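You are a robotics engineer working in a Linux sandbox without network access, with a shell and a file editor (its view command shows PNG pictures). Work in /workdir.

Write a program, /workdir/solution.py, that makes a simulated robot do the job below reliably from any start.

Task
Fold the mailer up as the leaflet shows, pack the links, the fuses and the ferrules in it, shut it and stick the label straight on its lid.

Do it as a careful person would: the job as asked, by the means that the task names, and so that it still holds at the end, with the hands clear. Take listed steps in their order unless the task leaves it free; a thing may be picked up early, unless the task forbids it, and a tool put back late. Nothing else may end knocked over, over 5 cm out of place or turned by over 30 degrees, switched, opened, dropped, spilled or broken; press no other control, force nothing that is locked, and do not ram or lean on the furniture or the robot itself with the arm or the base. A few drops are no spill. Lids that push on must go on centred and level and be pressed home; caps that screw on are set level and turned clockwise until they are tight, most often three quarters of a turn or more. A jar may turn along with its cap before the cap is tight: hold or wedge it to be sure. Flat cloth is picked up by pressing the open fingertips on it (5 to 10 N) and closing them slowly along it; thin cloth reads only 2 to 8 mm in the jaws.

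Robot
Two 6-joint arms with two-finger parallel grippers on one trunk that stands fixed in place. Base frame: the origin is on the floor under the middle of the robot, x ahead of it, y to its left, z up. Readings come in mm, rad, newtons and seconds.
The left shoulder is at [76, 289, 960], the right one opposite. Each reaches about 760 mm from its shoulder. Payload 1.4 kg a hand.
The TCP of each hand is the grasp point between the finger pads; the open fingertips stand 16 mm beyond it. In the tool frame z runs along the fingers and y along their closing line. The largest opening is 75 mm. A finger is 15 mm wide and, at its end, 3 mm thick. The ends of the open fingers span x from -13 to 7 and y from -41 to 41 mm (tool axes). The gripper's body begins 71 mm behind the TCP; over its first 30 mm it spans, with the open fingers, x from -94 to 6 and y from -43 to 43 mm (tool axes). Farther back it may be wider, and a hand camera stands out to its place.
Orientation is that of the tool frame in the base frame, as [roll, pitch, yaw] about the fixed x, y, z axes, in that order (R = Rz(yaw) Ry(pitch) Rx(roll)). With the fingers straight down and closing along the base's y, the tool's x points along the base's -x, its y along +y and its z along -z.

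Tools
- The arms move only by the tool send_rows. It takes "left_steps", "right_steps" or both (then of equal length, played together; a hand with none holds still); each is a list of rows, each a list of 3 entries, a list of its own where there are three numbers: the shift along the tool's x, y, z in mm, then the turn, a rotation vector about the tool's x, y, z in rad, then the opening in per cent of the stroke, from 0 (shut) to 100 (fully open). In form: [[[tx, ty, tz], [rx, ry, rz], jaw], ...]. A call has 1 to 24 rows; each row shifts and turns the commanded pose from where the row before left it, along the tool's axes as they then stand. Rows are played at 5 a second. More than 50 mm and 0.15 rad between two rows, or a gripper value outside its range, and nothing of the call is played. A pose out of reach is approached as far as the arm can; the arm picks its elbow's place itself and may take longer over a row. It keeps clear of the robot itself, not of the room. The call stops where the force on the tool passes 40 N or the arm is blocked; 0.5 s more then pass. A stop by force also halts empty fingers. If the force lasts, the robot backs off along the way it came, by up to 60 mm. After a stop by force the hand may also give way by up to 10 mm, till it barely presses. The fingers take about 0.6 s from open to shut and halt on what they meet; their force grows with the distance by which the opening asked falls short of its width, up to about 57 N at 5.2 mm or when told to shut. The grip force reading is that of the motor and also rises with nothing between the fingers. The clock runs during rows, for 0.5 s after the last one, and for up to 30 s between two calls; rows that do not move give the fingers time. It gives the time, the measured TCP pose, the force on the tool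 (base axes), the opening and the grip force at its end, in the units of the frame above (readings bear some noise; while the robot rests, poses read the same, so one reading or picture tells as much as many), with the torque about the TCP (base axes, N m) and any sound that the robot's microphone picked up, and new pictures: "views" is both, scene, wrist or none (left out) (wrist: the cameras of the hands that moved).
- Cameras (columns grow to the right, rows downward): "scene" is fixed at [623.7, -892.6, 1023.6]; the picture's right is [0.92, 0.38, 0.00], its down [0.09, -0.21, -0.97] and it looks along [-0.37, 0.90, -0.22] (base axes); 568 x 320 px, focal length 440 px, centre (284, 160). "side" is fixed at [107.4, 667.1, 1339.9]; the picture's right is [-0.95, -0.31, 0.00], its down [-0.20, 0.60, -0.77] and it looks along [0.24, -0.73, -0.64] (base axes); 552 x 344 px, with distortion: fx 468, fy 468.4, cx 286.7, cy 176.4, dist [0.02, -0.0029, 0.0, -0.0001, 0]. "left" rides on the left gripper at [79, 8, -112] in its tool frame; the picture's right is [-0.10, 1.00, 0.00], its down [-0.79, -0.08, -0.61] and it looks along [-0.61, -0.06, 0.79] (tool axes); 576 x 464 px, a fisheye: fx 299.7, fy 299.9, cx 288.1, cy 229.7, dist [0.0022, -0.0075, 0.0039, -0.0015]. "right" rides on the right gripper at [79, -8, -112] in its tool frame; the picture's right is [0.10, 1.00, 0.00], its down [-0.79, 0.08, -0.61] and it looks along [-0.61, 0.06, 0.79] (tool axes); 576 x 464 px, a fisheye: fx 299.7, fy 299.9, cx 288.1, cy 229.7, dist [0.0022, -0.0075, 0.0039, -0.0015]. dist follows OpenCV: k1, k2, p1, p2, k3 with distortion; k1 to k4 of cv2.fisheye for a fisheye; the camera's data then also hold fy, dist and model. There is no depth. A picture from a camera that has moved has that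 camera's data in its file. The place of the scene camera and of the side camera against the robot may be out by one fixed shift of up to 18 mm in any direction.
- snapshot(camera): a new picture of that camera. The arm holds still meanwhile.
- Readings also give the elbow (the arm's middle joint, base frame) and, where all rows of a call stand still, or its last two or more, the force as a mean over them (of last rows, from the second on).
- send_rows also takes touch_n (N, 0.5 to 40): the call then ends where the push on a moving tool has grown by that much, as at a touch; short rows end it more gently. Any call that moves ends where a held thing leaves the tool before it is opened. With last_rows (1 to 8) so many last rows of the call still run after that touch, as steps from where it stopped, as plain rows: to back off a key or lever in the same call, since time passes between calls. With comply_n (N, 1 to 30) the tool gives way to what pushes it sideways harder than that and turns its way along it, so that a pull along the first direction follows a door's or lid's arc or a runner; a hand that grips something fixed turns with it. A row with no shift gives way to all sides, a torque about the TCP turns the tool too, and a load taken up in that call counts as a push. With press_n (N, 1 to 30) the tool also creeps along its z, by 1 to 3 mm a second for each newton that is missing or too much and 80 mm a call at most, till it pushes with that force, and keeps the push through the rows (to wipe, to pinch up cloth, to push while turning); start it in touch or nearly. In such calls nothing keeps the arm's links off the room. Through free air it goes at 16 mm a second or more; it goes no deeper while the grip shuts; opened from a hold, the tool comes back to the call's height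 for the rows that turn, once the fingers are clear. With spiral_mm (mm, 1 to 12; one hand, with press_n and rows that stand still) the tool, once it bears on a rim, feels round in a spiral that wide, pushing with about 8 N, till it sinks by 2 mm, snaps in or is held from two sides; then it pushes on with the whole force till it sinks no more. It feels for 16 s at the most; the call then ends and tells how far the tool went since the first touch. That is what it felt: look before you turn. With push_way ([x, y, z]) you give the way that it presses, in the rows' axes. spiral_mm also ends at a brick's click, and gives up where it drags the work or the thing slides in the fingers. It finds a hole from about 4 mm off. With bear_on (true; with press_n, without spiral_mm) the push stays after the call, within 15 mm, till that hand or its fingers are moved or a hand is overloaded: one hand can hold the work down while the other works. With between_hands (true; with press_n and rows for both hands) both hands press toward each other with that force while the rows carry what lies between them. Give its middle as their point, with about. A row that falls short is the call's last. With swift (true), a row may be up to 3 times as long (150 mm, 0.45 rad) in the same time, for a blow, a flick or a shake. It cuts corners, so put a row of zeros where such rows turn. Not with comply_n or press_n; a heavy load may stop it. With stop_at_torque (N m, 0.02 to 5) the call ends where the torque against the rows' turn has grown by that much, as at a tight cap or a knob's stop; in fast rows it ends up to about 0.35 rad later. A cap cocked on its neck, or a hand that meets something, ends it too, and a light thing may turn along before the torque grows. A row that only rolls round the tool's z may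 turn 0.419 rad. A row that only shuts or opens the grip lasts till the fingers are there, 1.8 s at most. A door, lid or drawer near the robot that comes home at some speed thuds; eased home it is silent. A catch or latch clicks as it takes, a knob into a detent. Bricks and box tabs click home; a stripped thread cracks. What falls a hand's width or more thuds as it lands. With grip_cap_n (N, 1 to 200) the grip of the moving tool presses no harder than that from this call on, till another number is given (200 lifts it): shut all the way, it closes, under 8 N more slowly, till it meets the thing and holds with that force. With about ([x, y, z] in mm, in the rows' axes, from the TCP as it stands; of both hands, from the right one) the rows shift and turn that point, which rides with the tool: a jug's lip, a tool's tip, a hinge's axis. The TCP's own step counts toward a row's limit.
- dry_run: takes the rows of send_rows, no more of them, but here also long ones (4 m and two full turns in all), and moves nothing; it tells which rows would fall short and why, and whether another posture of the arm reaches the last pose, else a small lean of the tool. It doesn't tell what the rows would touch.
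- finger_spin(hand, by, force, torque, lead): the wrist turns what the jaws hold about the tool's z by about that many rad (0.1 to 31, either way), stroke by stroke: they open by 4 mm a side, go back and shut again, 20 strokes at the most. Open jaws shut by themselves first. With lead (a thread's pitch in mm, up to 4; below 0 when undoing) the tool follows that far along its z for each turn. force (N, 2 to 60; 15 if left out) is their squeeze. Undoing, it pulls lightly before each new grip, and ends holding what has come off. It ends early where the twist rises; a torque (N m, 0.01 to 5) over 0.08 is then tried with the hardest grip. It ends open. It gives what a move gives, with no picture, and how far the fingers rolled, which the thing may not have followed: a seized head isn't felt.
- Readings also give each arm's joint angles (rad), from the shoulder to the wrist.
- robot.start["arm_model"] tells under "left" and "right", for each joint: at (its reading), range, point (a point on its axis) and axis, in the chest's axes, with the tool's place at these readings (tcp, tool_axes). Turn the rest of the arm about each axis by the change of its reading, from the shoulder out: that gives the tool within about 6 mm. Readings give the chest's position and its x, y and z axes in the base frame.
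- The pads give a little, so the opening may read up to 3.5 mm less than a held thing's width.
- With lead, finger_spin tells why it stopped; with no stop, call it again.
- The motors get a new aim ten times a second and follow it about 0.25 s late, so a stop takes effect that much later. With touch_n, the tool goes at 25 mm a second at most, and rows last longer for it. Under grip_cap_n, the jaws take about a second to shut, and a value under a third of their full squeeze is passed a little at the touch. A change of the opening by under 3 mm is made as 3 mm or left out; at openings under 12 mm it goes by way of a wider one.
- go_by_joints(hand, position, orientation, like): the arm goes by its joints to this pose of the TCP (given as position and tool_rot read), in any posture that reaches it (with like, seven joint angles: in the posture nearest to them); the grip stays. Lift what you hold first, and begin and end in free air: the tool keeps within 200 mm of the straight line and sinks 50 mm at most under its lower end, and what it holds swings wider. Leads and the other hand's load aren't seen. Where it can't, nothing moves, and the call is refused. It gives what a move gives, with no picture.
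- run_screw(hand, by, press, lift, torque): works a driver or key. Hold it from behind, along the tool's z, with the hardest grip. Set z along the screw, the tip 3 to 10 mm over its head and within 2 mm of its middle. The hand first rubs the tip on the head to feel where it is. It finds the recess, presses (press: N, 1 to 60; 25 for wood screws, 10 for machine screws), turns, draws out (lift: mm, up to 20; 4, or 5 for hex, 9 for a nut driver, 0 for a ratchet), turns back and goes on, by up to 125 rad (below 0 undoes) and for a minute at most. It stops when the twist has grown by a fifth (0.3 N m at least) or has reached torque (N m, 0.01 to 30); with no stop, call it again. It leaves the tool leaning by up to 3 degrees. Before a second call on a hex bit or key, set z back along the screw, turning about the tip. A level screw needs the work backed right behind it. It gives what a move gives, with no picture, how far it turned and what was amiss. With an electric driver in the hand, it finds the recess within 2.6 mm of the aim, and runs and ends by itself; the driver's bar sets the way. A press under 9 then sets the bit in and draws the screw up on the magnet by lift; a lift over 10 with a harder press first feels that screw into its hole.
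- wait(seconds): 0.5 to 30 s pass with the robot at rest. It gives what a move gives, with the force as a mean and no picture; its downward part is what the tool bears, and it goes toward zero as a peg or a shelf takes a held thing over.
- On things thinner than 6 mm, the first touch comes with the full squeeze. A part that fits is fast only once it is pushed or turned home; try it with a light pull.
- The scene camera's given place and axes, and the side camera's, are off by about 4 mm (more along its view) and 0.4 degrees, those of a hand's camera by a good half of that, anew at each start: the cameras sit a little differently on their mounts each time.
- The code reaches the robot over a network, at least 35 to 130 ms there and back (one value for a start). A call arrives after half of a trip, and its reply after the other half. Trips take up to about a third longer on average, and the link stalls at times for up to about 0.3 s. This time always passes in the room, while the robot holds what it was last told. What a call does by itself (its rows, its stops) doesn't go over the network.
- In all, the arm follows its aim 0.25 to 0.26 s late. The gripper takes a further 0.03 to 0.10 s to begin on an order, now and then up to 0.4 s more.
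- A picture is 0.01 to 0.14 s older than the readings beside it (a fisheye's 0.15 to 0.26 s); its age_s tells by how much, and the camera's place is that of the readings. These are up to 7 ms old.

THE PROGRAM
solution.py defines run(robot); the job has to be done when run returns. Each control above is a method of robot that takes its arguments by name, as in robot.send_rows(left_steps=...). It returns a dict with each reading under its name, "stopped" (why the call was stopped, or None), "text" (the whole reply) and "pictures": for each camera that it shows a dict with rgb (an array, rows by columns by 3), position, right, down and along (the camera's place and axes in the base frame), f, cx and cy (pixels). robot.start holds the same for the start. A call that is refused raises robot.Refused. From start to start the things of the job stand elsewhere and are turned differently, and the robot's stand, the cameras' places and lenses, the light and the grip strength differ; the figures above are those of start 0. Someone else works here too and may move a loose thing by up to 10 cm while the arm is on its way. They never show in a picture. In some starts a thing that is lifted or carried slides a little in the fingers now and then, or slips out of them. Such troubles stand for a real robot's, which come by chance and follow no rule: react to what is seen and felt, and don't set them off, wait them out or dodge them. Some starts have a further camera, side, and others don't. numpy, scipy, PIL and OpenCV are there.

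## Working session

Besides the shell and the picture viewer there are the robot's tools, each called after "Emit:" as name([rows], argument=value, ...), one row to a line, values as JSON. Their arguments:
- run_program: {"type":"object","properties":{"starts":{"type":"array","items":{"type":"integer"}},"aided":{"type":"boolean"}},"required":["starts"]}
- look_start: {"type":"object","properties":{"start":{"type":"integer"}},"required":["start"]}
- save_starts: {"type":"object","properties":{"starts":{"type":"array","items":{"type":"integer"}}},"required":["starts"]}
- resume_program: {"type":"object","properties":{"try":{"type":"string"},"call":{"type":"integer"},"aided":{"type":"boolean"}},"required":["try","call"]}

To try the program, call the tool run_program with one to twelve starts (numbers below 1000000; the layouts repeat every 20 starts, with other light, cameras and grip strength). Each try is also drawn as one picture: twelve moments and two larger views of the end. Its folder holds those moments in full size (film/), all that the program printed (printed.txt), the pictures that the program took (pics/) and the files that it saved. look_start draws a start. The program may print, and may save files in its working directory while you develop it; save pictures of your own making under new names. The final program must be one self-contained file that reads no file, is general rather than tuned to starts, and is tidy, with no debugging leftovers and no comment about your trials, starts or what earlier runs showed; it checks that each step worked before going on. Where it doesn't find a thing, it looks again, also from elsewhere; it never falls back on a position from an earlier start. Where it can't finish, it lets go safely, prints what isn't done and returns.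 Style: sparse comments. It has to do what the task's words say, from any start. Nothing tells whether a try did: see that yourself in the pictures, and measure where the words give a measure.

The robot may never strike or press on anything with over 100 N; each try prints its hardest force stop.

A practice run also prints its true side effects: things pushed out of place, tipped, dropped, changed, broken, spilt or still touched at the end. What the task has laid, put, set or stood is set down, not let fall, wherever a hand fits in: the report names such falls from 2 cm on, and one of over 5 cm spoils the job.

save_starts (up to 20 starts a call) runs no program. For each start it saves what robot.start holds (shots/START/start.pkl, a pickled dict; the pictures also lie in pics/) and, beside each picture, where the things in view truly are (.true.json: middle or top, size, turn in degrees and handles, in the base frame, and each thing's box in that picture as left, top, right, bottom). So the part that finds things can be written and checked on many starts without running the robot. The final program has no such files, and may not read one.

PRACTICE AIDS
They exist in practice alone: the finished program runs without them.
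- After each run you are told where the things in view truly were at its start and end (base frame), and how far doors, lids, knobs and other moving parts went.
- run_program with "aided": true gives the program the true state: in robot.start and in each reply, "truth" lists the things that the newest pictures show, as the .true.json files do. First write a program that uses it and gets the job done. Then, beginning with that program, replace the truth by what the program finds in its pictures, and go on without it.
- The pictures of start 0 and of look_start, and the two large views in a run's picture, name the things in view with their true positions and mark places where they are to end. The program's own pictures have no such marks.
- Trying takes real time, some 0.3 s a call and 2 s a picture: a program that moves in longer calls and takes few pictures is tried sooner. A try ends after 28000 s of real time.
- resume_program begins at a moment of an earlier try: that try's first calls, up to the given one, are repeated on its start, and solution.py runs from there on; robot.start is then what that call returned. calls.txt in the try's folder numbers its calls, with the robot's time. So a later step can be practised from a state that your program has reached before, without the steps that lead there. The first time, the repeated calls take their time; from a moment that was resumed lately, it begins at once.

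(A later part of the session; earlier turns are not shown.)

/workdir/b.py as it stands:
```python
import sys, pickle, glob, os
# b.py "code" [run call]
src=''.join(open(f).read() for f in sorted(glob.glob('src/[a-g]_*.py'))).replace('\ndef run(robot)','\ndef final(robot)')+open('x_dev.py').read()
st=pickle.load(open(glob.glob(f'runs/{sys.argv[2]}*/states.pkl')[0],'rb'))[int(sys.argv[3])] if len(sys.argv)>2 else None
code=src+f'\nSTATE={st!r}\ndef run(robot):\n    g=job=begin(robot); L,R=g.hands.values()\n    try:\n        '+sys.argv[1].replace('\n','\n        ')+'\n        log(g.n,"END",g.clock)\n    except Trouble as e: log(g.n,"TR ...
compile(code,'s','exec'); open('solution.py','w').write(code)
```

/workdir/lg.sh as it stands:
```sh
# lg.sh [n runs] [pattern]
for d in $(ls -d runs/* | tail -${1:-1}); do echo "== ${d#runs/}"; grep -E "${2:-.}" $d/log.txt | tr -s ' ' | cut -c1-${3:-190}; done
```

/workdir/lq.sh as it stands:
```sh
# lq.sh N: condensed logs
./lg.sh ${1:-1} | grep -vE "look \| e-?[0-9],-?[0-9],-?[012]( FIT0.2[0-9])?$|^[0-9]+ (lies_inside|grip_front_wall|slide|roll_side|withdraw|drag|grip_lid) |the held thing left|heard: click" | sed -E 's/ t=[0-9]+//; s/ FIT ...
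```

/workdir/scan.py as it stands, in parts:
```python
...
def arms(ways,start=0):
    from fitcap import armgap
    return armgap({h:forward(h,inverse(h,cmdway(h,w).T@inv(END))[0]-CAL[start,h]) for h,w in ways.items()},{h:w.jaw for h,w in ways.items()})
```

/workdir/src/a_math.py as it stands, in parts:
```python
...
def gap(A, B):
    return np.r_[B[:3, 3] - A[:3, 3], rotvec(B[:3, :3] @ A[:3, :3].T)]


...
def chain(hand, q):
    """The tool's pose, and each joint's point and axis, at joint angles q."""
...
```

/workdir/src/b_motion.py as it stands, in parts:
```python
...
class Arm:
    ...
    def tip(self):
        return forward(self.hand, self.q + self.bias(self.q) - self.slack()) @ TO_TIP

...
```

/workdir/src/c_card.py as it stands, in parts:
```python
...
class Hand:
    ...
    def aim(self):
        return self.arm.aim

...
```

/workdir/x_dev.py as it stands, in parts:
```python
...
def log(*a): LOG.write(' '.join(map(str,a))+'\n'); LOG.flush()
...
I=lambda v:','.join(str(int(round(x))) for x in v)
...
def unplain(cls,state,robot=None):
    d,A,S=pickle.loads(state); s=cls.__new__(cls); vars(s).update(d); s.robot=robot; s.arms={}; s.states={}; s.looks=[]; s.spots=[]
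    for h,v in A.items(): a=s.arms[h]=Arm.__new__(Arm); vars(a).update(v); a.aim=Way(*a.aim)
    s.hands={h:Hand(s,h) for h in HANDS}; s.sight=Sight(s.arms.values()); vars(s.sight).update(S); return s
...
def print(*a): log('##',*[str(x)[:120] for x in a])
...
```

```bash
cd /workdir; ./lq.sh 3 | cut -c1-4200
```

```text
== 113_start22;12 surveyed box270,-45,-22,0 gauge -4,0,0,0,0,0 li0,-2 fu-1,-2 fe0,-3 la1,0;20 look box304,-32,2,0 | e2,0,0;24 look box308,-34,8,0 | e1,-1,-1;29 crease_walls l;42 look LbackE=24 | e2,0,0 LbackE+2(17);59 look front=26 LbackE=44 | e-1,1,-1 front+1(35)? LbackE+1(11);71 look back=26 LbackE=26 | e3,-1,-1 back+0(97) LbackE-1(16);72 raise_back_wall l;83 look box309,-37,7,0 back=91 LbackE=-20 RbackE=-24 Rwing=-5 | e1,-2,-1 back-1(75)? LbackE+1(17) RbackE+0(15);92 look box368,-35,0,0 links@107,-241,16,-1,0 fuses@106,-318,16,-1,0 ferrules@105,-396,16,-1,0 | e0,-1,0;96 look box378,-34,-1,0 | e0,-1,0;101 raise_front_wall l;118 look front=89 back=86 LfrontE=-17 RfrontE=-17 | e2,-1,0 front-1(101)? LfrontE+1(17) RfrontE+1(16);128 look box379,-15,-1,0 links@106,-259,16,-1,0 | e0,-1,1;131 fold_ear r 1 True;138 look back=77 RbackE=95 fuses@100,-341,16,-3,0 | e0,-2,-1 RbackE-3(13);139 fold_ear r -1 False;145 look RfrontE=99 | e1,-2,-1 RfrontE-7(9);146 trim_back_wall r;151 look back=91 | e0,-2,-1 back-0(134) RfrontE-5;157 look back=86 | e0,-2,-1 back-0(122);159 stand_side r;167 look box378,-11,0,0 Rinner=24 | e0,-2,0 Rinner+0(31);173 look Router=85 Rtop=10 Rinner=48 | e0,-1,0 Router-1(34) Rinner-1(14);178 latch_side r;185 look back=89 RfrontE=90 RbackE=89 Router=90 Rtop=86 Rinner=93 | e1,-2,0 Rtop+5 Rinner-5;191 look | e1,0,0 Rtop+5 Rinner-6;197 look box380,-102,-6,0 | e1,-1,0 Rtop+6 Rinner-5;200 fold_ear l 1 False;207 look LbackE=98 | e0,-1,0 LbackE-2(10)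 Rtop+6 Rinner-6;208 fold_ear l -1 False;214 look LfrontE=100 | e0,-3,0 LfrontE-10(4) Rtop+6 Rinner-6;216 stand_side l;224 look Linner=26 | e0,-2,-1 Linner-2(29) Rtop+6 Rinner-5;230 look Louter=87 Ltop=9 Linner=48 | e0,-1,-1 Louter-1(40) Linner-0(17) Rtop+6 Rinner-5;235 latch_side l;242 look LfrontE=90 LbackE=90 Ltop=94 Linner=85 | e0,0,0 Rtop+6 Rinner-5;246 look box391,1,0,0 | e0,-1,0 Rtop+6 Rinner-6;253 look | e1,1,0 Rtop+6 Rinner-6;254 pack r links;257 spot links -2,-2,0,-1 ;259 spot links -6,-3,0,0 ;264 look links@-2,0,91,0,1 | e1,1,0 Rtop+6 Rinner-6;272 look links@5,-2,10,1,0 | e0,1,0 Rtop+6 Rinner-6;276 look | e0,0,0 Rtop+6 Rinner-6;277 pack r fuses;280 spot fuses -3,-4,0,0 ;282 spot fuses -7,-6,0,1 ;288 look fuses@-6,6,89,0,2 | e0,0,0 Rtop+6 Rinner-6;296 look fuses@3,1,26,1,0 | e0,0,0 Rtop+6 Rinner-6;300 look | e0,0,-1 Rtop+6 Rinner-6;301 pack r ferrules;304 spot ferrules -2,-5,0,-1 ;306 spot ferrules -5,-6,0,1 ;312 look ferrules@-8,6,89,-1,2 | e0,0,0 Rtop+6 Rinner-6;320 look ferrules@3,-2,42,0,0 | e0,0,0 Rtop+6 Rinner-6;325 look | e0,-1,-1 Rtop+6;328 fold_tuck r;335 look box382,1,-1,0 tuck=58 | e3,0,-1 tuck+0(18) Rtop+6;342 look | e0,-2,0 Rtop+6;345 fold_wing r;352 look Rwing=92 | e-2,-1,-1 FIT0.30 Rwing+0(15) Rtop+6;359 look | e0,-1,-1 Rtop+6 Rinner-6;362 fold_wing l;369 look Lwing=90 | e-2,1,0 Lwing+0(10) Rtop+6 Rinner-6;373 shut_lid r;376 look box386,-2,1,0 fuses@-1,3,26,0,0 | e2,-1,0 Rtop+6;384 look box395,-6,1,0 lid=92 tuck=88 | e-1,0,0 lid-2(142) tuck-2(17) Rtop+6 Rinner-6;386 peel_label l;388 spot label 0,3,0,0 ;390 spot label -5,2,0,-2 ;! 392 stopped in row 10 (left hand): the force on the tool passed its limit at 40 N (the readings are from after the;## Trying again: stopped in row 10 (left hand): the force on the tool passed its limit at 40 N (the readings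 are from after the stop);th;402 look label@14,301,74,-93,1 | e-2,-1,-1 Rtop+6 Rinner-6;404 peel_label l;406 spot label -3,1,0,1 ;408 spot label -4,1,0,-2 ;414 look label@4,-22,137,-90,47 | e0,0,-1 Rtop+6 Rinner-6;turned -3.0;417 snap hover label-tip 17,-2,-21 yaw -89.0 tilt 47 w0.2;417 lay_label l;418 lay_label l e-2,-1,4 F-1,2,1 w0 label@5,-24,115,-91,48;419 lay_label l e0,-1,1 F2,-2,0 w0 label@0,-22,78,-90,3;420 lay_label r e-3,1,-3 F0,-1,2 w0 ;421 lay_label r e-4,2,3 F3,0,9 w0 ;422 lay_label l e1,2,2 F1,-4,-2 w12 label@-3,-21,71,-90,3;423 lay_label l e2,5,-6 F0,0,0 w0 ;424 lay_label r e3,1,2 F1,0,9 w0 ;425 lay_label r e4,1,1 F1,0,9 w0 ;426 lay_label r e2,1,0 F-1,-1,7 w0 ;427 let_go r e1,0,2 F0,0,-1 w0 ;430 look | e-1,0,0 Rtop+6 Rinner-6;## The label lies 2 degrees off square.;432 END 781.3;
== 113_start29;12 surveyed box366,-40,21,0 gauge 3,1,0,0,0,1 li-1,0 fu-3,0 fe-1,-1 la1,1;20 look box366,-67,11,0 | e0,1,0;24 look box363,-68,9,0 | e-1,1,0;29 crease_walls l;42 look LbackE=23 | e0,0,0 LbackE+1(24);59 look front=26 LbackE=43 | e-2,1,-1 front+0(39)? LbackE-1(11);71 look back=28 LbackE=24 | e1,0,-1 back+1(78) LbackE-2(12);72 raise_back_wall l;83 look box360,-69,9,0 back=156 LbackE=-26 RbackE=-27 Rwing=10 | e1,0,0 back-63(60)? LbackE-0(13) RbackE+1(15) Rwing-9;87 look | e-1,1,0 Rwing-9;92 look box372,-72,1,0 | e0,0,0;96 look | e-1,0,0 Rwing-9;97 raise_front_wall l;100 look box372,-69,1,0 | e1,0,0 Rwing-9;113 look box372,-66,2,0 front=88 back=90 LfrontE=-14 RfrontE=-14 | e3,1,0 front-2(83)? LfrontE+2(9) RfrontE+1(8) Rwing-9;117 look | e2,1,0 Rwing-9;122 fold_ear r 1 True;129 look box376,-66,2,0 back=78 RbackE=96 | e0,1,0 RbackE-0(17) Rwing-8;130 fold_ear r -1 False;136 look RfrontE=103 | e2,1,0 RfrontE-9(5) Rwing-8;137 trim_back_wall r;142 look back=84 | e1,2,0 back-0(141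) RfrontE-6 Rwing-8;148 look | e2,2,0 back-0(127) Rwing-7;150 stand_side r;158 look Rinner=25 | e0,1,0 Rwing-7 Rinner-1(33);164 look Router=85 Rtop=10 Rinner=50 | e0,0,0 Rwing-7 Router-1(32) Rinner-0(14);169 latch_side r;176 look back=89 RfrontE=90 RbackE=89 Router=90 Rtop=92 Rinner=87 | e1,1,-1;182 look | e1,0,0 Rwing-6;188 look box372,-136,-10,0 | e0,1,0 Rwing-6;191 fold_ear l 1 False;198 look LbackE=94 | e0,0,-1 LbackE-1(11);199 fold_ear l -1 False;205 look LfrontE=103 | e1,0,-1 LfrontE-4(4);207 stand_side l;215 look Linner=23 | e0,0,-1 Linner-2(27);221 look Louter=87 Ltop=9 Linner=44 | e-1,-1,-1 Louter-2(41) Linner-0(18);224 latch_side l;233 look box371,-139,-11,0 LfrontE=90 LbackE=90 Ltop=90 Linner=90 | e1,-1,0;237 look box383,1,-1,0 | e0,0,0;245 pack r links;248 spot links -3,-3,0,-1 ;250 spot links -4,0,0,0 ;256 look links@-3,3,90,0,1 | e0,1,0;264 look links@4,-1,10,0,0 | e0,1,0;269 pack r fuses;272 spot fuses -3,-2,0,0 ;274 spot fuses -3,-1,0,1 ;280 look fuses@-8,5,90,-1,2 | e0,1,0;288 look fuses@2,0,26,0,0 | e1,1,0;293 pack r ferrules;296 spot ferrules -2,-1,0,0 ;298 spot ferrules -2,0,0,0 ;304 look ferrules@-8,4,87,-1,2 | e0,1,0;312 look ferrules@4,1,42,0,0 | e0,1,0;318 look | e1,1,0 FIT0.30;324 look box378,-35,0,0 | e0,-1,-1;334 fold_tuck r;341 look box371,-36,-1,0 tuck=60 | e2,1,-1 tuck-0(14);351 fold_wing r;358 look lid=-4 Rwing=89 | e1,2,-1 Rwing+1(10);368 fold_wing l;375 look Lwing=94 | e-1,0,1 Lwing+2(12);379 shut_lid r;382 look box376,-39,1,0 lid=-1 | e2,0,0;390 look box370,-44,1,0 lid=92 tuck=88 | e0,-1,0 lid-5(153) tuck+3(14);392 peel_label l;394 spot label 2,0,0,0 ;396 spot label -1,2,0,0 ;403 look label@9,-26,127,-90,48 | e1,0,-1;turned -3.0;406 snap hover label-tip 16,-4,-20 yaw -89.0 tilt 48 w0.2;406 lay_label l;407 lay_label l e-2,-1,1 F-1,2,1 w0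 label@8,-23,113,-92,49;408 lay_label l e0,1,0 F0,0,1 w0 label@0,-21,79,-91,3;409 lay_label r e-1,2,0 F-2,-1,2 w0 ;410 lay_label r e-2,1,3 F1,-1,8 w0 ;411 lay_label l e0,2,0 F0,-3,-2 w12 label@-3,-21,72,-91,3;412 lay_label l e3,2,-2 F-3,0,0 w0 ;413 lay_label r e-2,1,2 F2,0,11 w0 ;414 lay_label r e-1,1,2 F-1,0,9 w0 ;415 lay_label r e-1,2,1 F-1,0,10 w0 ;416 let_go r e-2,-1,-2 F0,1,-3 w0 ;## The label lies 1 degrees off square.;421 END 791.6;
== 113_start37;12 surveyed box381,100,27,0 gauge 3,1,0,0,0,0 li-2,0 fu-4,0 fe-3,-1 la3,3;20 look box367,8,10,0 | e-2,1,0;24 look box363,-2,8,0 | e-1,2,0;29 crease_walls l;42 look LbackE=21 | e-1,1,0 LbackE+1(28);59 look front=28 LbackE=44 | e-2,2,-1 front+1(34)? LbackE+1(11);71 look back=28 LbackE=24 | e-1,1,0 back-1(95) LbackE+0(13);72 raise_back_wall l;83 look box356,0,10,0 back=92 LbackE=-25 RbackE=-27 Rwing=-4 | e0,0,0 back-0(68)? LbackE+1(17) RbackE+2(13);92 look box372,-4,0,0 | e0,1,0;97 raise_front_wall l;113 look front=89 back=89 LfrontE=-18 RfrontE=-18 | e0,0,0 front-2(102)? LfrontE+2(12) RfrontE+1(15);122 fold_ear r 1 True;129 look box375,-3,1,0 back=79 RbackE=95 | e-1,1,-1 RbackE-1(14);130 fold_ear r -1 False;136 look RfrontE=103 | e0,1,0 RfrontE-6(7);137 trim_back_wall r;142 look back=91 | e-2,1,0 back-1(147);148 look back=84 | e-2,1,0 back-1(151);154 look back=88 | e-2,1,0 back-0(138);156 stand_side r;164 look Rinner=25 | e-2,0,0 Rinner-1(33);170 look Router=85 Rtop=10 Rinner=50 | e-2,-1,0 Router-0(47) Rinner-1(14);175 latch_side r;182 look RfrontE=90 RbackE=90 Router=90 Rtop=95 Rinner=85 | e-1,1,0;193 fold_ear l 1 False;200 look box380,-4,0,0 LbackE=92 | e-2,0,0 LbackE-2(10);201 fold_ear l -1 False;207 look LfrontE=172 | e-1,-1,0 LfrontE-79(3)?;209 stand_side l;217 look LfrontE=103 Linner=25 | e-2,0,0 Linner-2(26);223 look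 Louter=86 Ltop=10 Linner=49 | e-2,0,-1 Louter-1(47) Linner-1(14);228 latch_side l;235 look LfrontE=90 LbackE=90 Louter=90 Ltop=95 Linner=85 | e-2,0,0;243 pack r links;246 spot links -3,-9,0,0 ;248 spot links -5,-8,0,0 ;254 look links@-1,5,79,-179,10 | e-1,0,0;262 look links@12,1,10,-179,0 | e0,0,0;267 pack r fuses;270 spot fuses -6,-6,0,0 ;272 spot fuses -5,-6,0,0 ;278 look fuses@-5,6,84,-179,3 | e0,1,0;286 look fuses@8,0,26,-179,0 | e0,0,0;291 pack r ferrules;294 spot ferrules -5,-3,0,0 ;296 spot ferrules -6,-5,0,0 ;302 look ferrules@-4,5,82,-179,2 | e-1,0,0;310 look ferrules@10,-1,42,-179,0 | e-1,0,0;318 fold_tuck r;325 look box372,-3,-2,0 tuck=60 links@12,1,10,181,0 fuses@7,-1,26,181,0 ferrules@9,-1,42,180,0 | e-1,1,0 tuck-0(15);335 fold_wing r;342 look lid=-4 Rwing=93 links@11,1,10,-179,0 fuses@7,-1,26,-179,0 | e-2,2,0 Rwing+1(13);352 fold_wing l;359 look box376,-4,-1,0 Lwing=92 links@11,1,10,181,0 fuses@6,0,26,181,0 | e-3,0,0 Lwing+2(13);363 shut_lid r;366 look lid=-1 links@11,1,10,-179,0 fuses@7,0,26,-179,0 ferrules@9,-1,42,-180,0 | e1,-1,0;374 look box377,-15,-1,0 back=91 lid=92 tuck=88 fuses@6,1,26,181,0 ferrules@8,0,42,180,0 | e-2,-1,1 lid-4(165) tuck+2(20);376 peel_label l;378 spot label 1,2,0,0 ;380 spot label 0,2,0,-1 ;387 look label@7,-31,98,-89,41 | e-3,0,0;turned 3.7;390 snap hover label-tip 22,-4,-18 yaw -90.0 tilt 41 w0.4;390 lay_label l;391 lay_label l e-4,-1,-20 F2,-6,-1 w0 label@8,-23,96,-90,36;392 lay_label l e0,-1,5 F0,-1,0 w0 label@-3,-24,81,-90,4;393 lay_label r e-1,4,-3 F-1,0,2 w0 ;394 lay_label r e-1,4,3 F-1,-1,9 w0 ;395 lay_label l e-1,-1,4 F1,-2,-1 w12 label@-5,-24,72,-90,3;396 lay_label l e3,3,7 F-2,0,-1 w0 ;397 lay_label r e1,2,1 F0,0,10 w0 ;398 lay_label r e1,2,1 F1,0,11 w0 ;399 lay_label r e1,2,0 F-1,0,10 w0 ;400 let_go r e1,-1,-1 F2,-1,-1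 w0 ;## The label lies 0 degrees off square.;405 END 777.6;
```

View /workdir/runs/113_start29/film.png

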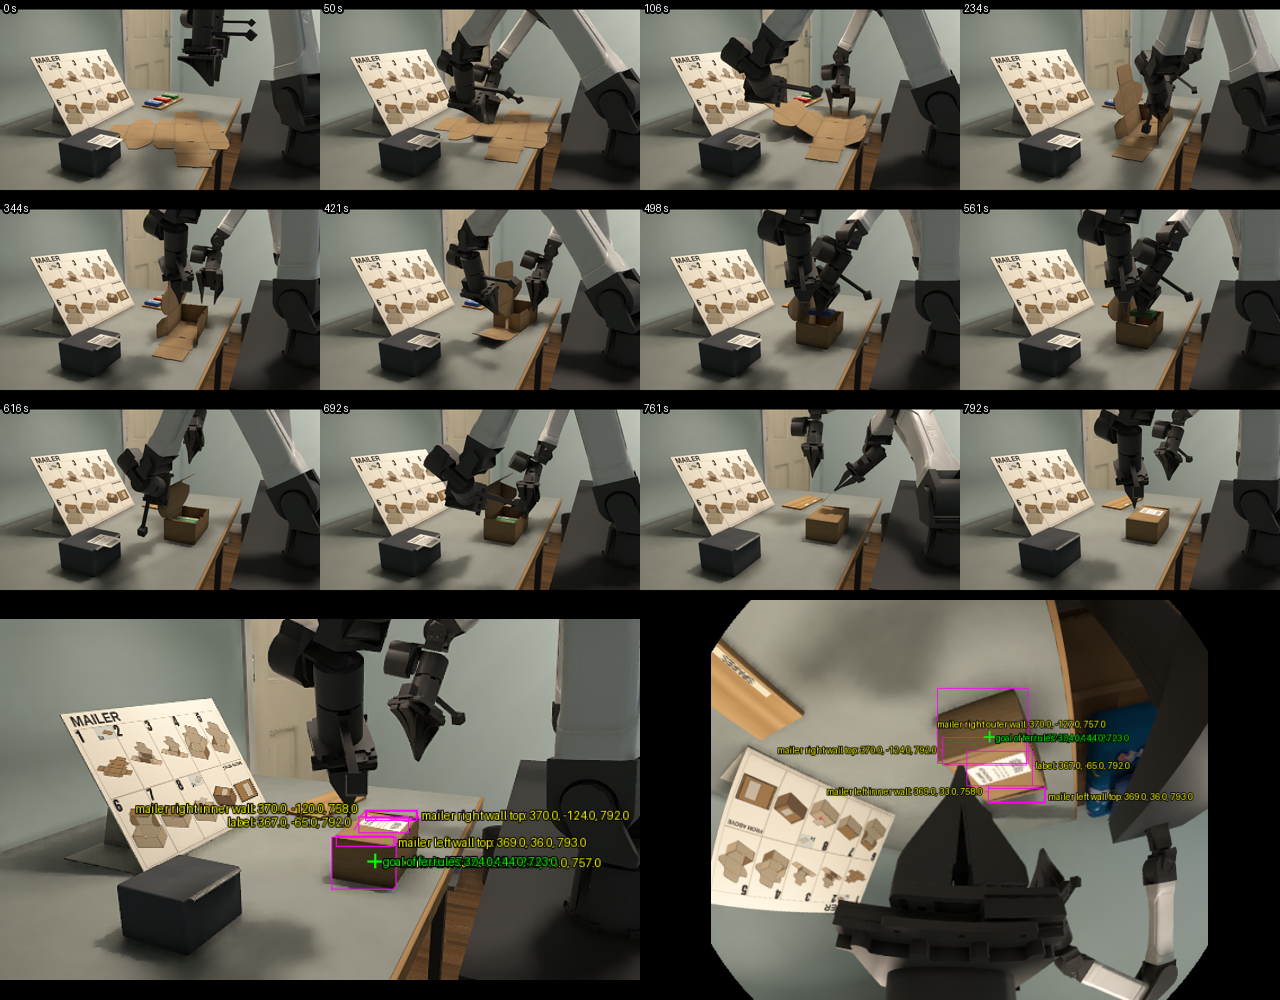

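```bash
cd /workdir; sed -n '/peel_label/,$p' runs/113_start22/log.txt | head -16 | cut -c1-150; sed -n '/peel_label/,$p' runs/113_start37/log.txt | head -12 | cut -c1-150; cat > t2.py <<'EOF'
from see import *
np.set_printoptions(precision=2)
for run,ks in (('113_start22',range(386,413)),('113_start37',range(376,394)),('113_start29',range(392,408))):
    S=pickle.load(open(f'runs/{run}/states.pkl','rb')); print(run)
    for k in ks:
        if k not in S: continue
        j=unplain(Dev,S[k]); a=j.arms[LEFT]; T,P,A=chain(LEFT,a.q); J=np.c_[np.cross(A,T[:3,3]-P)/200,A]
        print(k,'aim',I(a.aim.T[:3,3]),'e',I(gap(a.aim.T,a.tip())*(1,1,1,57,57,57)),'F',I(a.force),'q',a.q,'trim',I(a.trim*1000),'sv %.2f'%np.linalg.svd(J)[1][-1],'w%.1f'%a.width)
EOF
./r t2.py
```

```text
386 peel_label l t=710
  388 spot label 0,3,0,0 
  390 spot label -5,2,0,-2 
  ! 392 stopped in row 10 (left hand): the force on the tool passed its limit at 40 N (the readings are from after the
## Trying again: stopped in row 10 (left hand): the force on the tool passed its limit at 40 N (the readings are from after the stop); th
392 withdraw l t=719
394 withdraw r t=725
 402 look label@14,301,74,-93,1 | e-2,-1,-1 Rtop+6 Rinner-6
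404 peel_label l t=733
  406 spot label -3,1,0,1 
  408 spot label -4,1,0,-2 
 414 look label@4,-22,137,-90,47 | e0,0,-1 Rtop+6 Rinner-6
 turned -3.0
  417 snap hover label-tip 17,-2,-21 yaw -89.0 tilt 47 w0.2
417 lay_label l t=752
  418 lay_label l e-2,-1,4 F-1,2,1 w0  label@5,-24,115,-91,48
376 peel_label l t=726
  378 spot label 1,2,0,0 
  380 spot label 0,2,0,-1 
 387 look label@7,-31,98,-89,41 | e-3,0,0
 turned 3.7
  390 snap hover label-tip 22,-4,-18 yaw -90.0 tilt 41 w0.4
390 lay_label l t=748
  391 lay_label l e-4,-1,-20 F2,-6,-1 w0  label@8,-23,96,-90,36
  392 lay_label l e0,-1,5 F0,-1,0 w0  label@-3,-24,81,-90,4
  393 lay_label r e-1,4,-3 F-1,0,2 w0 
  394 lay_label r e-1,4,3 F-1,-1,9 w0 
  395 lay_label l e-1,-1,4 F1,-2,-1 w12  label@-5,-24,72,-90,3
113_start22
386 aim 356,189,870 e -2,0,0,0,0,0 F 2,-1,-2 q [ 0.18  0.1   2.13  0.66  1.11 -0.78] trim 9,-19,4,-2,16,16 sv 0.42 w0.0
387 aim 322,299,855 e 2,-1,0,-1,-1,0 F 2,0,0 q [ 0.47 -0.34  2.85  0.    2.03 -1.2 ] trim 10,-20,-2,19,17,10 sv 0.37 w30.0
388 aim 322,299,855 e 2,-1,0,-1,-1,0 F 2,0,0 q [ 0.47 -0.34  2.85  0.    2.03 -1.2 ] trim 10,-20,-2,19,17,10 sv 0.37 w30.0
389 aim 334,301,807 e -3,0,-4,0,1,0 F -1,0,1 q [ 0.43  0.03  2.9  -0.39  2.02 -1.22] trim 9,-29,-4,19,20,10 sv 0.30 w27.0
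390 aim 334,301,807 e -3,0,-4,0,1,0 F -1,0,1 q [ 0.43  0.03  2.9  -0.39  2.02 -1.22] trim 9,-29,-4,19,20,10 sv 0.30 w27.0
391 aim 341,301,796 e 2,-1,1,0,0,0 F -2,0,1 q [ 0.38  0.08  2.84 -0.36  1.95 -1.28] trim 8,-31,1,19,20,4 sv 0.33 w27.0
392 aim 376,298,807 e 0,0,0,0,0,0 F -1,-1,1 q [ 0.35  0.14  2.74 -0.37  1.95 -1.32] trim 8,-31,1,19,20,4 sv 0.35 w0.2
393 aim 376,298,807 e 3,-2,0,0,0,0 F -1,0,2 q [ 0.35  0.15  2.73 -0.38  1.95 -1.32] trim 8,-31,1,19,20,4 sv 0.35 w30.2
394 aim 368,183,871 e -3,3,0,1,1,0 F -2,0,-1 q [ 0.19  0.14  2.08  0.66  1.12 -0.73] trim 9,-28,1,7,13,9 sv 0.42 w0.0
395 aim 368,183,871 e -3,3,0,1,0,0 F -2,-1,0 q [ 0.19  0.13  2.08  0.66  1.12 -0.73] trim 9,-28,1,7,13,9 sv 0.42 w0.0
396 aim 368,183,871 e -3,3,0,1,0,0 F -2,0,0 q [ 0.19  0.14  2.08  0.66  1.12 -0.73] trim 9,-28,1,7,13,9 sv 0.42 w0.0
397 aim 368,183,971 e -2,2,1,0,0,0 F -1,0,-2 q [ 0.18  0.04  1.77  1.05  1.11 -0.73] trim 15,-21,-5,5,20,11 sv 0.41 w0.0
400 aim 368,183,871 e 0,-1,-1,0,1,0 F 0,0,2 q [ 0.19  0.15  2.08  0.64  1.11 -0.72] trim 16,-27,-1,3,25,9 sv 0.42 w0.0
403 aim 367,183,871 e 0,-1,-1,0,1,0 F 0,0,2 q [ 0.19  0.15  2.08  0.64  1.11 -0.72] trim 16,-27,-1,3,25,9 sv 0.42 w0.0
404 aim 367,183,871 e 0,-1,-1,0,1,0 F 0,0,2 q [ 0.19  0.15  2.08  0.64  1.11 -0.72] trim 16,-27,-1,3,25,9 sv 0.42 w0.0
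405 aim 316,302,855 e 2,0,2,-1,-1,0 F -1,0,0 q [ 0.42 -0.38  2.82  0.12  1.97 -1.25] trim 22,-16,-8,17,29,14 sv 0.38 w30.0
406 aim 316,302,855 e 2,0,2,-1,-1,0 F -1,0,0 q [ 0.42 -0.38  2.82  0.12  1.97 -1.25] trim 22,-16,-8,17,29,14 sv 0.38 w30.0
407 aim 339,297,807 e -1,-3,-4,0,1,0 F 0,-1,1 q [ 0.45  0.06  2.87 -0.4   2.02 -1.21] trim 13,-34,-2,19,27,3 sv 0.31 w27.0
408 aim 339,297,807 e -1,-3,-4,0,1,0 F 0,-1,1 q [ 0.45  0.06  2.87 -0.4   2.02 -1.21] trim 13,-34,-2,19,27,3 sv 0.31 w27.0
409 aim 351,298,796 e 1,-1,-1,0,0,0 F -2,-1,2 q [ 0.39  0.15  2.87 -0.53  1.97 -1.31] trim 10,-41,2,21,24,0 sv 0.29 w27.0
410 aim 372,296,795 e 9,-1,9,0,-2,0 F 0,-1,3 q [ 0.35  0.2   2.79 -0.54  1.96 -1.35] trim 10,-41,2,21,24,0 sv 0.32 w0.2
411 aim 372,296,890 e -1,2,4,0,-1,0 F 1,0,-2 q [ 0.35 -0.29  2.64  0.12  1.94 -1.33] trim 10,-41,2,21,24,0 sv 0.42 w0.2
412 aim 381,-28,864 e -3,-1,16,-1,0,-1 F -2,6,0 q [ 1.12  0.71  1.44  0.76  2.37 -0.46] trim 4,-12,-3,8,23,2 sv 0.28 w0.2
113_start37
376 aim 357,187,871 e 1,-5,-1,0,0,0 F 1,0,0 q [ 0.2   0.11  2.11  0.66  1.07 -0.81] trim 0,8,-3,-23,-30,-5 sv 0.42 w0.0
377 aim 376,474,855 e -2,0,7,1,0,-1 F 0,-1,2 q [-0.5  -0.09  2.74 -0.29  1.36 -2.01] trim 8,36,-5,-48,-21,16 sv 0.35 w30.0
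378 aim 376,474,855 e -2,0,7,1,0,-1 F 0,-1,2 q [-0.5  -0.09  2.74 -0.29  1.36 -2.01] trim 8,36,-5,-48,-21,16 sv 0.35 w30.0
379 aim 387,473,807 e -4,2,1,0,0,0 F -2,1,3 q [-0.45  0.24  2.77 -0.64  1.4  -1.95] trim 12,47,-10,-55,-25,22 sv 0.31 w27.0
380 aim 387,473,807 e -4,2,1,0,0,0 F -2,1,3 q [-0.45  0.24  2.77 -0.64  1.4  -1.95] trim 12,47,-10,-55,-25,22 sv 0.31 w27.0
381 aim 399,474,796 e 0,0,1,0,0,0 F -1,-2,2 q [-0.46  0.34  2.72 -0.71  1.36 -1.98] trim 15,45,-14,-43,-20,25 sv 0.32 w27.0
382 aim 421,473,795 e 10,5,9,1,-2,0 F 0,0,3 q [-0.41  0.39  2.62 -0.7   1.4  -1.94] trim 15,45,-14,-43,-20,25 sv 0.34 w0.4
383 aim 421,473,890 e 4,-1,2,0,-1,0 F 1,0,-3 q [-0.41 -0.03  2.52 -0.15  1.4  -1.95] trim 15,45,-14,-43,-20,25 sv 0.40 w0.4
385 aim 370,-36,864 e -7,-7,-28,-1,2,1 F -1,5,0 q [ 1.15  0.83  1.39  0.77  2.3  -0.45] trim 8,3,-3,-29,-1,1 sv 0.28 w0.4
388 aim 371,-35,864 e -7,-7,-28,-1,2,1 F -1,5,0 q [ 1.15  0.83  1.39  0.77  2.3  -0.45] trim 8,3,-3,-29,-1,1 sv 0.28 w0.4
390 aim 371,-35,864 e -7,-7,-28,-1,2,1 F -1,5,0 q [ 1.15  0.83  1.39  0.77  2.3  -0.45] trim 8,3,-3,-29,-1,1 sv 0.28 w0.4
391 aim 369,-34,853 e -4,-1,-20,1,1,0 F 2,-6,-1 q [ 1.15  0.83  1.43  0.73  2.33 -0.49] trim 2,-36,9,-32,1,-14 sv 0.28 w0.4
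392 aim 350,-34,801 e 0,-1,5,-1,0,0 F 0,-1,0 q [ 1.21  0.85  1.6   0.5   2.45 -0.42] trim 2,-36,9,-32,1,-14 sv 0.27 w0.4
393 aim 350,-34,801 e 0,-1,4,-1,0,0 F 1,0,2 q [ 1.21  0.85  1.6   0.5   2.45 -0.42] trim 2,-36,9,-32,1,-14 sv 0.27 w0.4
113_start29
392 aim 353,153,871 e -1,1,1,0,0,0 F 1,-1,-1 q [ 0.31  0.09  2.14  0.59  1.13 -0.65] trim 2,-9,5,-12,4,11 sv 0.42 w0.0
393 aim 427,269,855 e 0,-1,-3,-1,0,0 F -1,-1,1 q [ 0.4   0.12  2.56 -0.23  2.   -1.28] trim 3,-12,-1,-1,13,9 sv 0.38 w29.8
394 aim 427,269,855 e 0,-1,-3,-1,0,0 F -1,-1,1 q [ 0.4   0.12  2.56 -0.23  2.   -1.28] trim 3,-12,-1,-1,13,9 sv 0.38 w29.8
395 aim 440,268,807 e -2,0,-1,0,0,0 F -3,0,1 q [ 0.39  0.35  2.55 -0.47  1.99 -1.31] trim 0,-12,-6,1,9,7 sv 0.36 w26.8
396 aim 440,268,807 e -2,0,-1,0,0,0 F -3,0,1 q [ 0.39  0.35  2.55 -0.47  1.99 -1.31] trim 0,-12,-6,1,9,7 sv 0.36 w26.8
397 aim 449,270,796 e 0,0,1,0,0,0 F -1,0,2 q [ 0.37  0.41  2.52 -0.51  1.98 -1.33] trim -1,-12,-4,0,7,8 sv 0.36 w26.8
398 aim 471,269,795 e 11,-4,9,0,-2,0 F 0,-1,2 q [ 0.35  0.46  2.41 -0.49  1.96 -1.35] trim -1,-12,-4,0,7,8 sv 0.37 w0.2
399 aim 471,269,890 e 4,0,2,-1,-1,0 F 1,1,-2 q [ 0.35  0.14  2.33 -0.06  1.95 -1.33] trim -1,-12,-4,0,7,8 sv 0.39 w0.2
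401 aim 365,-64,864 e 1,-2,3,-1,0,0 F 1,-2,1 q [ 1.18  0.88  1.18  0.93  2.36 -0.35] trim 0,-4,-5,4,11,8 sv 0.24 w0.2
404 aim 366,-64,864 e 1,-2,3,-1,0,0 F 1,-2,1 q [ 1.18  0.88  1.18  0.93  2.36 -0.35] trim 0,-4,-5,4,11,8 sv 0.24 w0.2
406 aim 366,-64,864 e 1,-2,3,-1,0,0 F 1,-2,1 q [ 1.18  0.88  1.18  0.93  2.36 -0.35] trim 0,-4,-5,4,11,8 sv 0.24 w0.2
407 aim 366,-62,853 e -2,-1,1,0,0,0 F -1,2,1 q [ 1.18  0.88  1.24  0.87  2.36 -0.38] trim -4,0,-10,6,13,7 sv 0.25 w0.2
```

```bash
cd /workdir; cat > t2.py <<'EOF'
from see import *
for run in ('113_start22','113_start37'):
    S=pickle.load(open(f'runs/{run}/states.pkl','rb')); print(run,[l.split()[1]+l[l.find('(')+1:][:1] for l in open(f'runs/{run}/log.txt') if 'stopped in' in l and '!' in l])
    ks=sorted(S)
    for k in ks[2::len(ks)//16]:
        j=unplain(Dev,S[k]); print(k,*[f"{h[0]} {I(a.trim*1000):26}" for h,a in j.arms.items()])
EOF
./r t2.py; grep -h "stopped in" runs/113_start37/log.txt | cut -c1-170
```

```text
113_start22 ['176r', '233l', '392l']
7 l 0,-2,-1,-1,-2,1            r -1,2,-3,2,-3,-6           
38 l -1,-2,-3,3,-3,-6           r 0,-2,0,1,-4,1             
64 l 0,-1,2,3,-2,1              r -1,-2,-6,10,1,0           
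89 l -4,-1,-6,5,-2,-3           r -1,2,-5,5,2,-2            
119 l -3,-3,-7,6,-2,-5           r -1,6,-9,8,0,-3            
146 l -1,-5,-4,4,-2,-4           r 0,-1,-3,5,-2,-2           
171 l -1,-5,-4,4,-2,-4           r 1,-1,-2,4,-3,-3           
199 l -6,-5,4,-14,-17,-2         r 3,-11,1,-8,9,4            
222 l 1,-10,-5,-14,-16,1         r 3,-11,1,-8,9,4            
251 l 6,-15,-2,4,11,4            r 0,-12,2,-14,-2,-1         
277 l 6,-15,-2,4,11,4            r -2,-14,6,-17,-3,-10       
302 l 6,-15,-2,4,11,4            r 0,-3,-3,-10,-11,3         
327 l 2,-26,14,-12,3,19          r -6,-16,2,-13,-8,-6        
349 l 4,-21,-1,3,12,10           r -1,-6,-9,1,-20,-10        
373 l 9,-19,4,-2,16,16           r -7,-9,7,-13,-14,-7        
396 l 9,-28,1,7,13,9             r -8,-10,-2,-7,-9,-6        
421 l 0,1,-12,13,23,4            r -5,-13,-10,2,-4,-8        
113_start37 ['173r', '226l']
7 l 1,3,-7,5,-1,-3             r 0,1,-5,1,-1,1             
37 l 1,-2,0,-2,-2,0             r 2,3,-8,5,6,4              
60 l 1,-5,6,-4,-1,3             r 0,0,-10,9,-1,-1           
84 l 4,1,1,0,0,5                r 4,1,-6,8,5,4              
110 l 4,-2,-1,-3,2,4             r 5,3,-10,9,5,4             
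134 l 5,-3,-4,-2,3,5             r 7,4,-9,7,4,5              
159 l 5,-3,-4,-2,3,5             r 6,-4,-5,1,0,7             
185 l -6,0,1,-19,-21,-2          r 5,-13,-3,5,10,6           
209 l -2,1,-4,-23,-23,-2         r 1,-16,1,1,9,1             
233 l -3,-1,-4,-16,-24,-12       r 1,-16,1,1,9,1             
257 l -3,-1,-4,-16,-24,-12       r -4,-15,-7,-21,-15,-2      
281 l -3,-1,-4,-16,-24,-12       r -3,-15,-4,-25,-10,-4      
305 l -3,-1,-4,-16,-24,-12       r -8,-15,-3,-25,-19,-6      
328 l 3,9,-12,1,-32,-18          r -20,7,5,-20,-40,-18       
351 l -3,7,-7,-15,-28,-10        r -7,2,-2,-32,-29,1         
375 l 0,8,-3,-23,-30,-5          r -9,-15,13,-25,-25,-11     
396 l -2,-7,-2,-22,-21,-13       r -9,-9,1,-17,-30,-12       
  ! 173 stopped in row 17 (right hand): the held thing left the tool; the commanded pose is now the measured one
  ! 226 stopped in row 15 (left hand): the held thing left the tool; the commanded pose is now the measured one
```

```bash
cd /workdir; python3 b.py "
def rep(t): log(t,g.clock,*[h[0]+I((a.joints(a.aim)[0]-a.q)*1000) for h,a in g.arms.items()])
def sync(h):
    a=g.arms[h]; r=g.take(g.robot.go_by_joints(hand=h,position=a.command[:3,3].tolist(),orientation=Rotation.from_matrix(a.command[:3,:3]).as_euler('xyz').tolist())); return r
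g.move({h.name:[rest(h)] for h in (L,R)}); rep('rest')
r=sync(LEFT); rep('sync'); log(r['text'][:300])
L.move(rest(L,250)); rep('up'); L.move(rest(L)); rep('down')
g.take(g.robot.send_rows(left_steps=[[[5,5,-5],[.04,.03,.03],0]],views='none')); rep('desync')
sync(LEFT); rep('sync')
L.move(rest(L,250)); rep('up'); L.move(rest(L)); rep('down')
R.move(R.way((0,200,30),0,30),R.way((0,200,0),0,30,step=5),R.way((0,200,0),0,30,force=(0,0,-12))); rep('press'); log(g.arms[RIGHT].force)
sync(LEFT); rep('sync'); log(g.arms[RIGHT].force)
sync(RIGHT); rep('sync R'); log(g.arms[RIGHT].force)
R.move(rest(R)); rep('rest')
"
```

```text
(no output)
```

Emit:
run_program(starts=[22], aided=true)

```text
start 22: the program ran to its end; ended at 21 s after 12 calls; force stops 0; side effects: none; picture: runs/114_start22/film.png
truly, at the start (base frame, mm): mailer middle [270.0, -45.0, 721.0], turned -112.0 degrees; links middle [463.0, -273.0, 737.0], turned 3.0 degrees; mailer inside top [273.0, -46.0, 723.0], turned -112.0 degrees; fuses middle [467.0, -351.0, 737.0], turned 3.0 degrees; ferrules middle [470.0, -429.0, 737.0], turned 3.0 degrees; label middle [396.0, 298.0, 795.0], turned -91.0 degrees; mailer front wall middle [189.0, -13.0, 721.0], turned to 0.0 degrees (shut 90.0, open 0.0); mailer left outer wall middle [314.0, 66.0, 721.0], turned to -0.0 degrees (shut 90.0, open 0.0); mailer left front ear middle [228.0, 82.0, 721.0], turned to -0.0 degrees (shut 90.0, open 0.0); mailer back wall middle [351.0, -77.0, 721.0], turned to -0.0 degrees (shut 90.0, open 0.0); mailer left back ear middle [387.0, 19.0, 721.0], turned to 0.0 degrees (shut 90.0, open 0.0); mailer left wall top middle [328.0, 102.0, 721.0], turned to -0.0 degrees (shut 90.0, open 0.0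); mailer right outer wall middle [226.0, -156.0, 721.0], turned to -0.0 degrees (shut 90.0, open 0.0); mailer right front ear middle [152.0, -109.0, 721.0], turned to -0.0 degrees (shut 90.0, open 0.0); mailer left inner wall middle [342.0, 137.0, 721.0], turned to -0.0 degrees (shut 90.0, open 0.0); mailer right back ear middle [311.0, -172.0, 721.0], turned to 0.0 degrees (shut 90.0, open 0.0)
truly, at the end (base frame, mm): mailer middle [270.0, -45.0, 721.0], turned -112.0 degrees; links middle [463.0, -273.0, 737.0], turned 3.0 degrees; mailer inside top [273.0, -46.0, 723.0], turned -112.0 degrees; fuses middle [467.0, -351.0, 737.0], turned 3.0 degrees; ferrules middle [470.0, -429.0, 737.0], turned 3.0 degrees; label middle [396.0, 298.0, 795.0], turned -91.0 degrees; mailer right back ear middle [311.0, -172.0, 721.0], turned to 0.0 degrees (shut 90.0, open 0.0); mailer right lid wing middle [393.0, -200.0, 721.0], turned to 0.0 degrees (shut 90.0, open 0.0); mailer left inner wall middle [342.0, 137.0, 721.0], turned to -0.0 degrees (shut 90.0, open 0.0); mailer left wall top middle [328.0, 102.0, 721.0], turned to -0.0 degrees (shut 90.0, open 0.0); mailer right outer wall middle [226.0, -156.0, 721.0], turned to -0.0 degrees (shut 90.0, open 0.0); mailer right wall top middle [211.0, -192.0, 721.0], turned to -0.0 degrees (shut 90.0, open 0.0); label feeder middle [441.0, 297.0, 757.0], turned -91.0 degrees; mailer back wall middle [351.0, -77.0, 721.0], turned to -0.0 degrees (shut 90.0, open 0.0); mailer right inner wall middle [197.0, -227.0, 721.0], turned to 0.0 degrees (shut 90.0, open 0.0); mailer left outer wall middle [314.0, 66.0, 721.0], turned to -0.0 degrees (shut 90.0, open 0.0)
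truly, parts that move: mailer front wall turns from 90 (shut) to 0 (open) degrees: 0 at the start, 0 to 0 on the way, 0 at the end; mailer left outer wall turns from 90 (shut) to 0 (open) degrees: -0 at the start, -0 to -0 on the way, -0 at the end; mailer left front ear turns from 90 (shut) to 0 (open) degrees: -0 at the start, -0 to -0 on the way, -0 at the end; mailer back wall turns from 90 (shut) to 0 (open) degrees: -0 at the start, -0 to -0 on the way, -0 at the end; mailer left back ear turns from 90 (shut) to 0 (open) degrees: 0 at the start, 0 to 0 on the way, 0 at the end; mailer left wall top turns from 90 (shut) to 0 (open) degrees: -0 at the start, -0 to -0 on the way, -0 at the end; mailer right outer wall turns from 90 (shut) to 0 (open) degrees: -0 at the start, -0 to -0 on the way, -0 at the end; mailer right front ear turns from 90 (shut) to 0 (open) degrees: -0 at the start, -0 to -0 on the way, -0 at the end
```

```bash
cd /workdir; ./lg.sh 1 . 330
```

```text
== 114_start22
rest 2.8 l8,-2,-7,2,3,16 r-3,-7,-2,2,3,2
sync 3.5 l9,-8,-8,4,3,15 r-2,-7,-2,3,3,2
clock: 3.5
left_position: [326.3, 200.5, 881.0]
left_tool_rot: [-2.981, 0.518, 2.17]
left_force: [-1.2, 1.1, 0.1]
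left_moment: [0.05, -0.01, -0.01]
left_gripper_width: 0.0
left_grasp_force: 39.2
left_joint angles: [0.183, 0.003, 0.0, 2.246, 0.63, 1.093, -0.766]
left_elbow: [81.2, 296.0, 1223.9]
righ
up 5.1 l10,7,5,-11,4,16 r-2,-7,-3,3,3,2
down 6.7 l7,-8,5,-4,4,12 r-3,-7,-3,3,3,2
desync 7.4 l35,-45,32,-68,17,95 r-3,-7,-3,4,3,2
sync 8.2 l11,-24,-1,-1,14,20 r-3,-6,-4,4,3,2
up 9.8 l5,7,1,-1,12,8 r-3,-8,-2,2,2,2
down 11.3 l5,-2,1,-3,9,7 r-3,-8,-2,2,2,2
press 16.5 l4,-3,-3,-1,9,8 r4,-14,-11,11,-9,-9
[ 0.5 1.2 10.6]
sync 17.2 l3,-4,-5,4,8,5 r4,-13,-11,10,-9,-9
[0.2 0.6 9.5]
sync R 18.0 l3,-4,-6,5,8,5 r4,-13,-11,10,-9,-9
[-0.9 0.8 10.1]
rest 20.8 l3,-4,-6,5,8,6 r-4,5,-4,-2,-16,9
12 END 20.8
```

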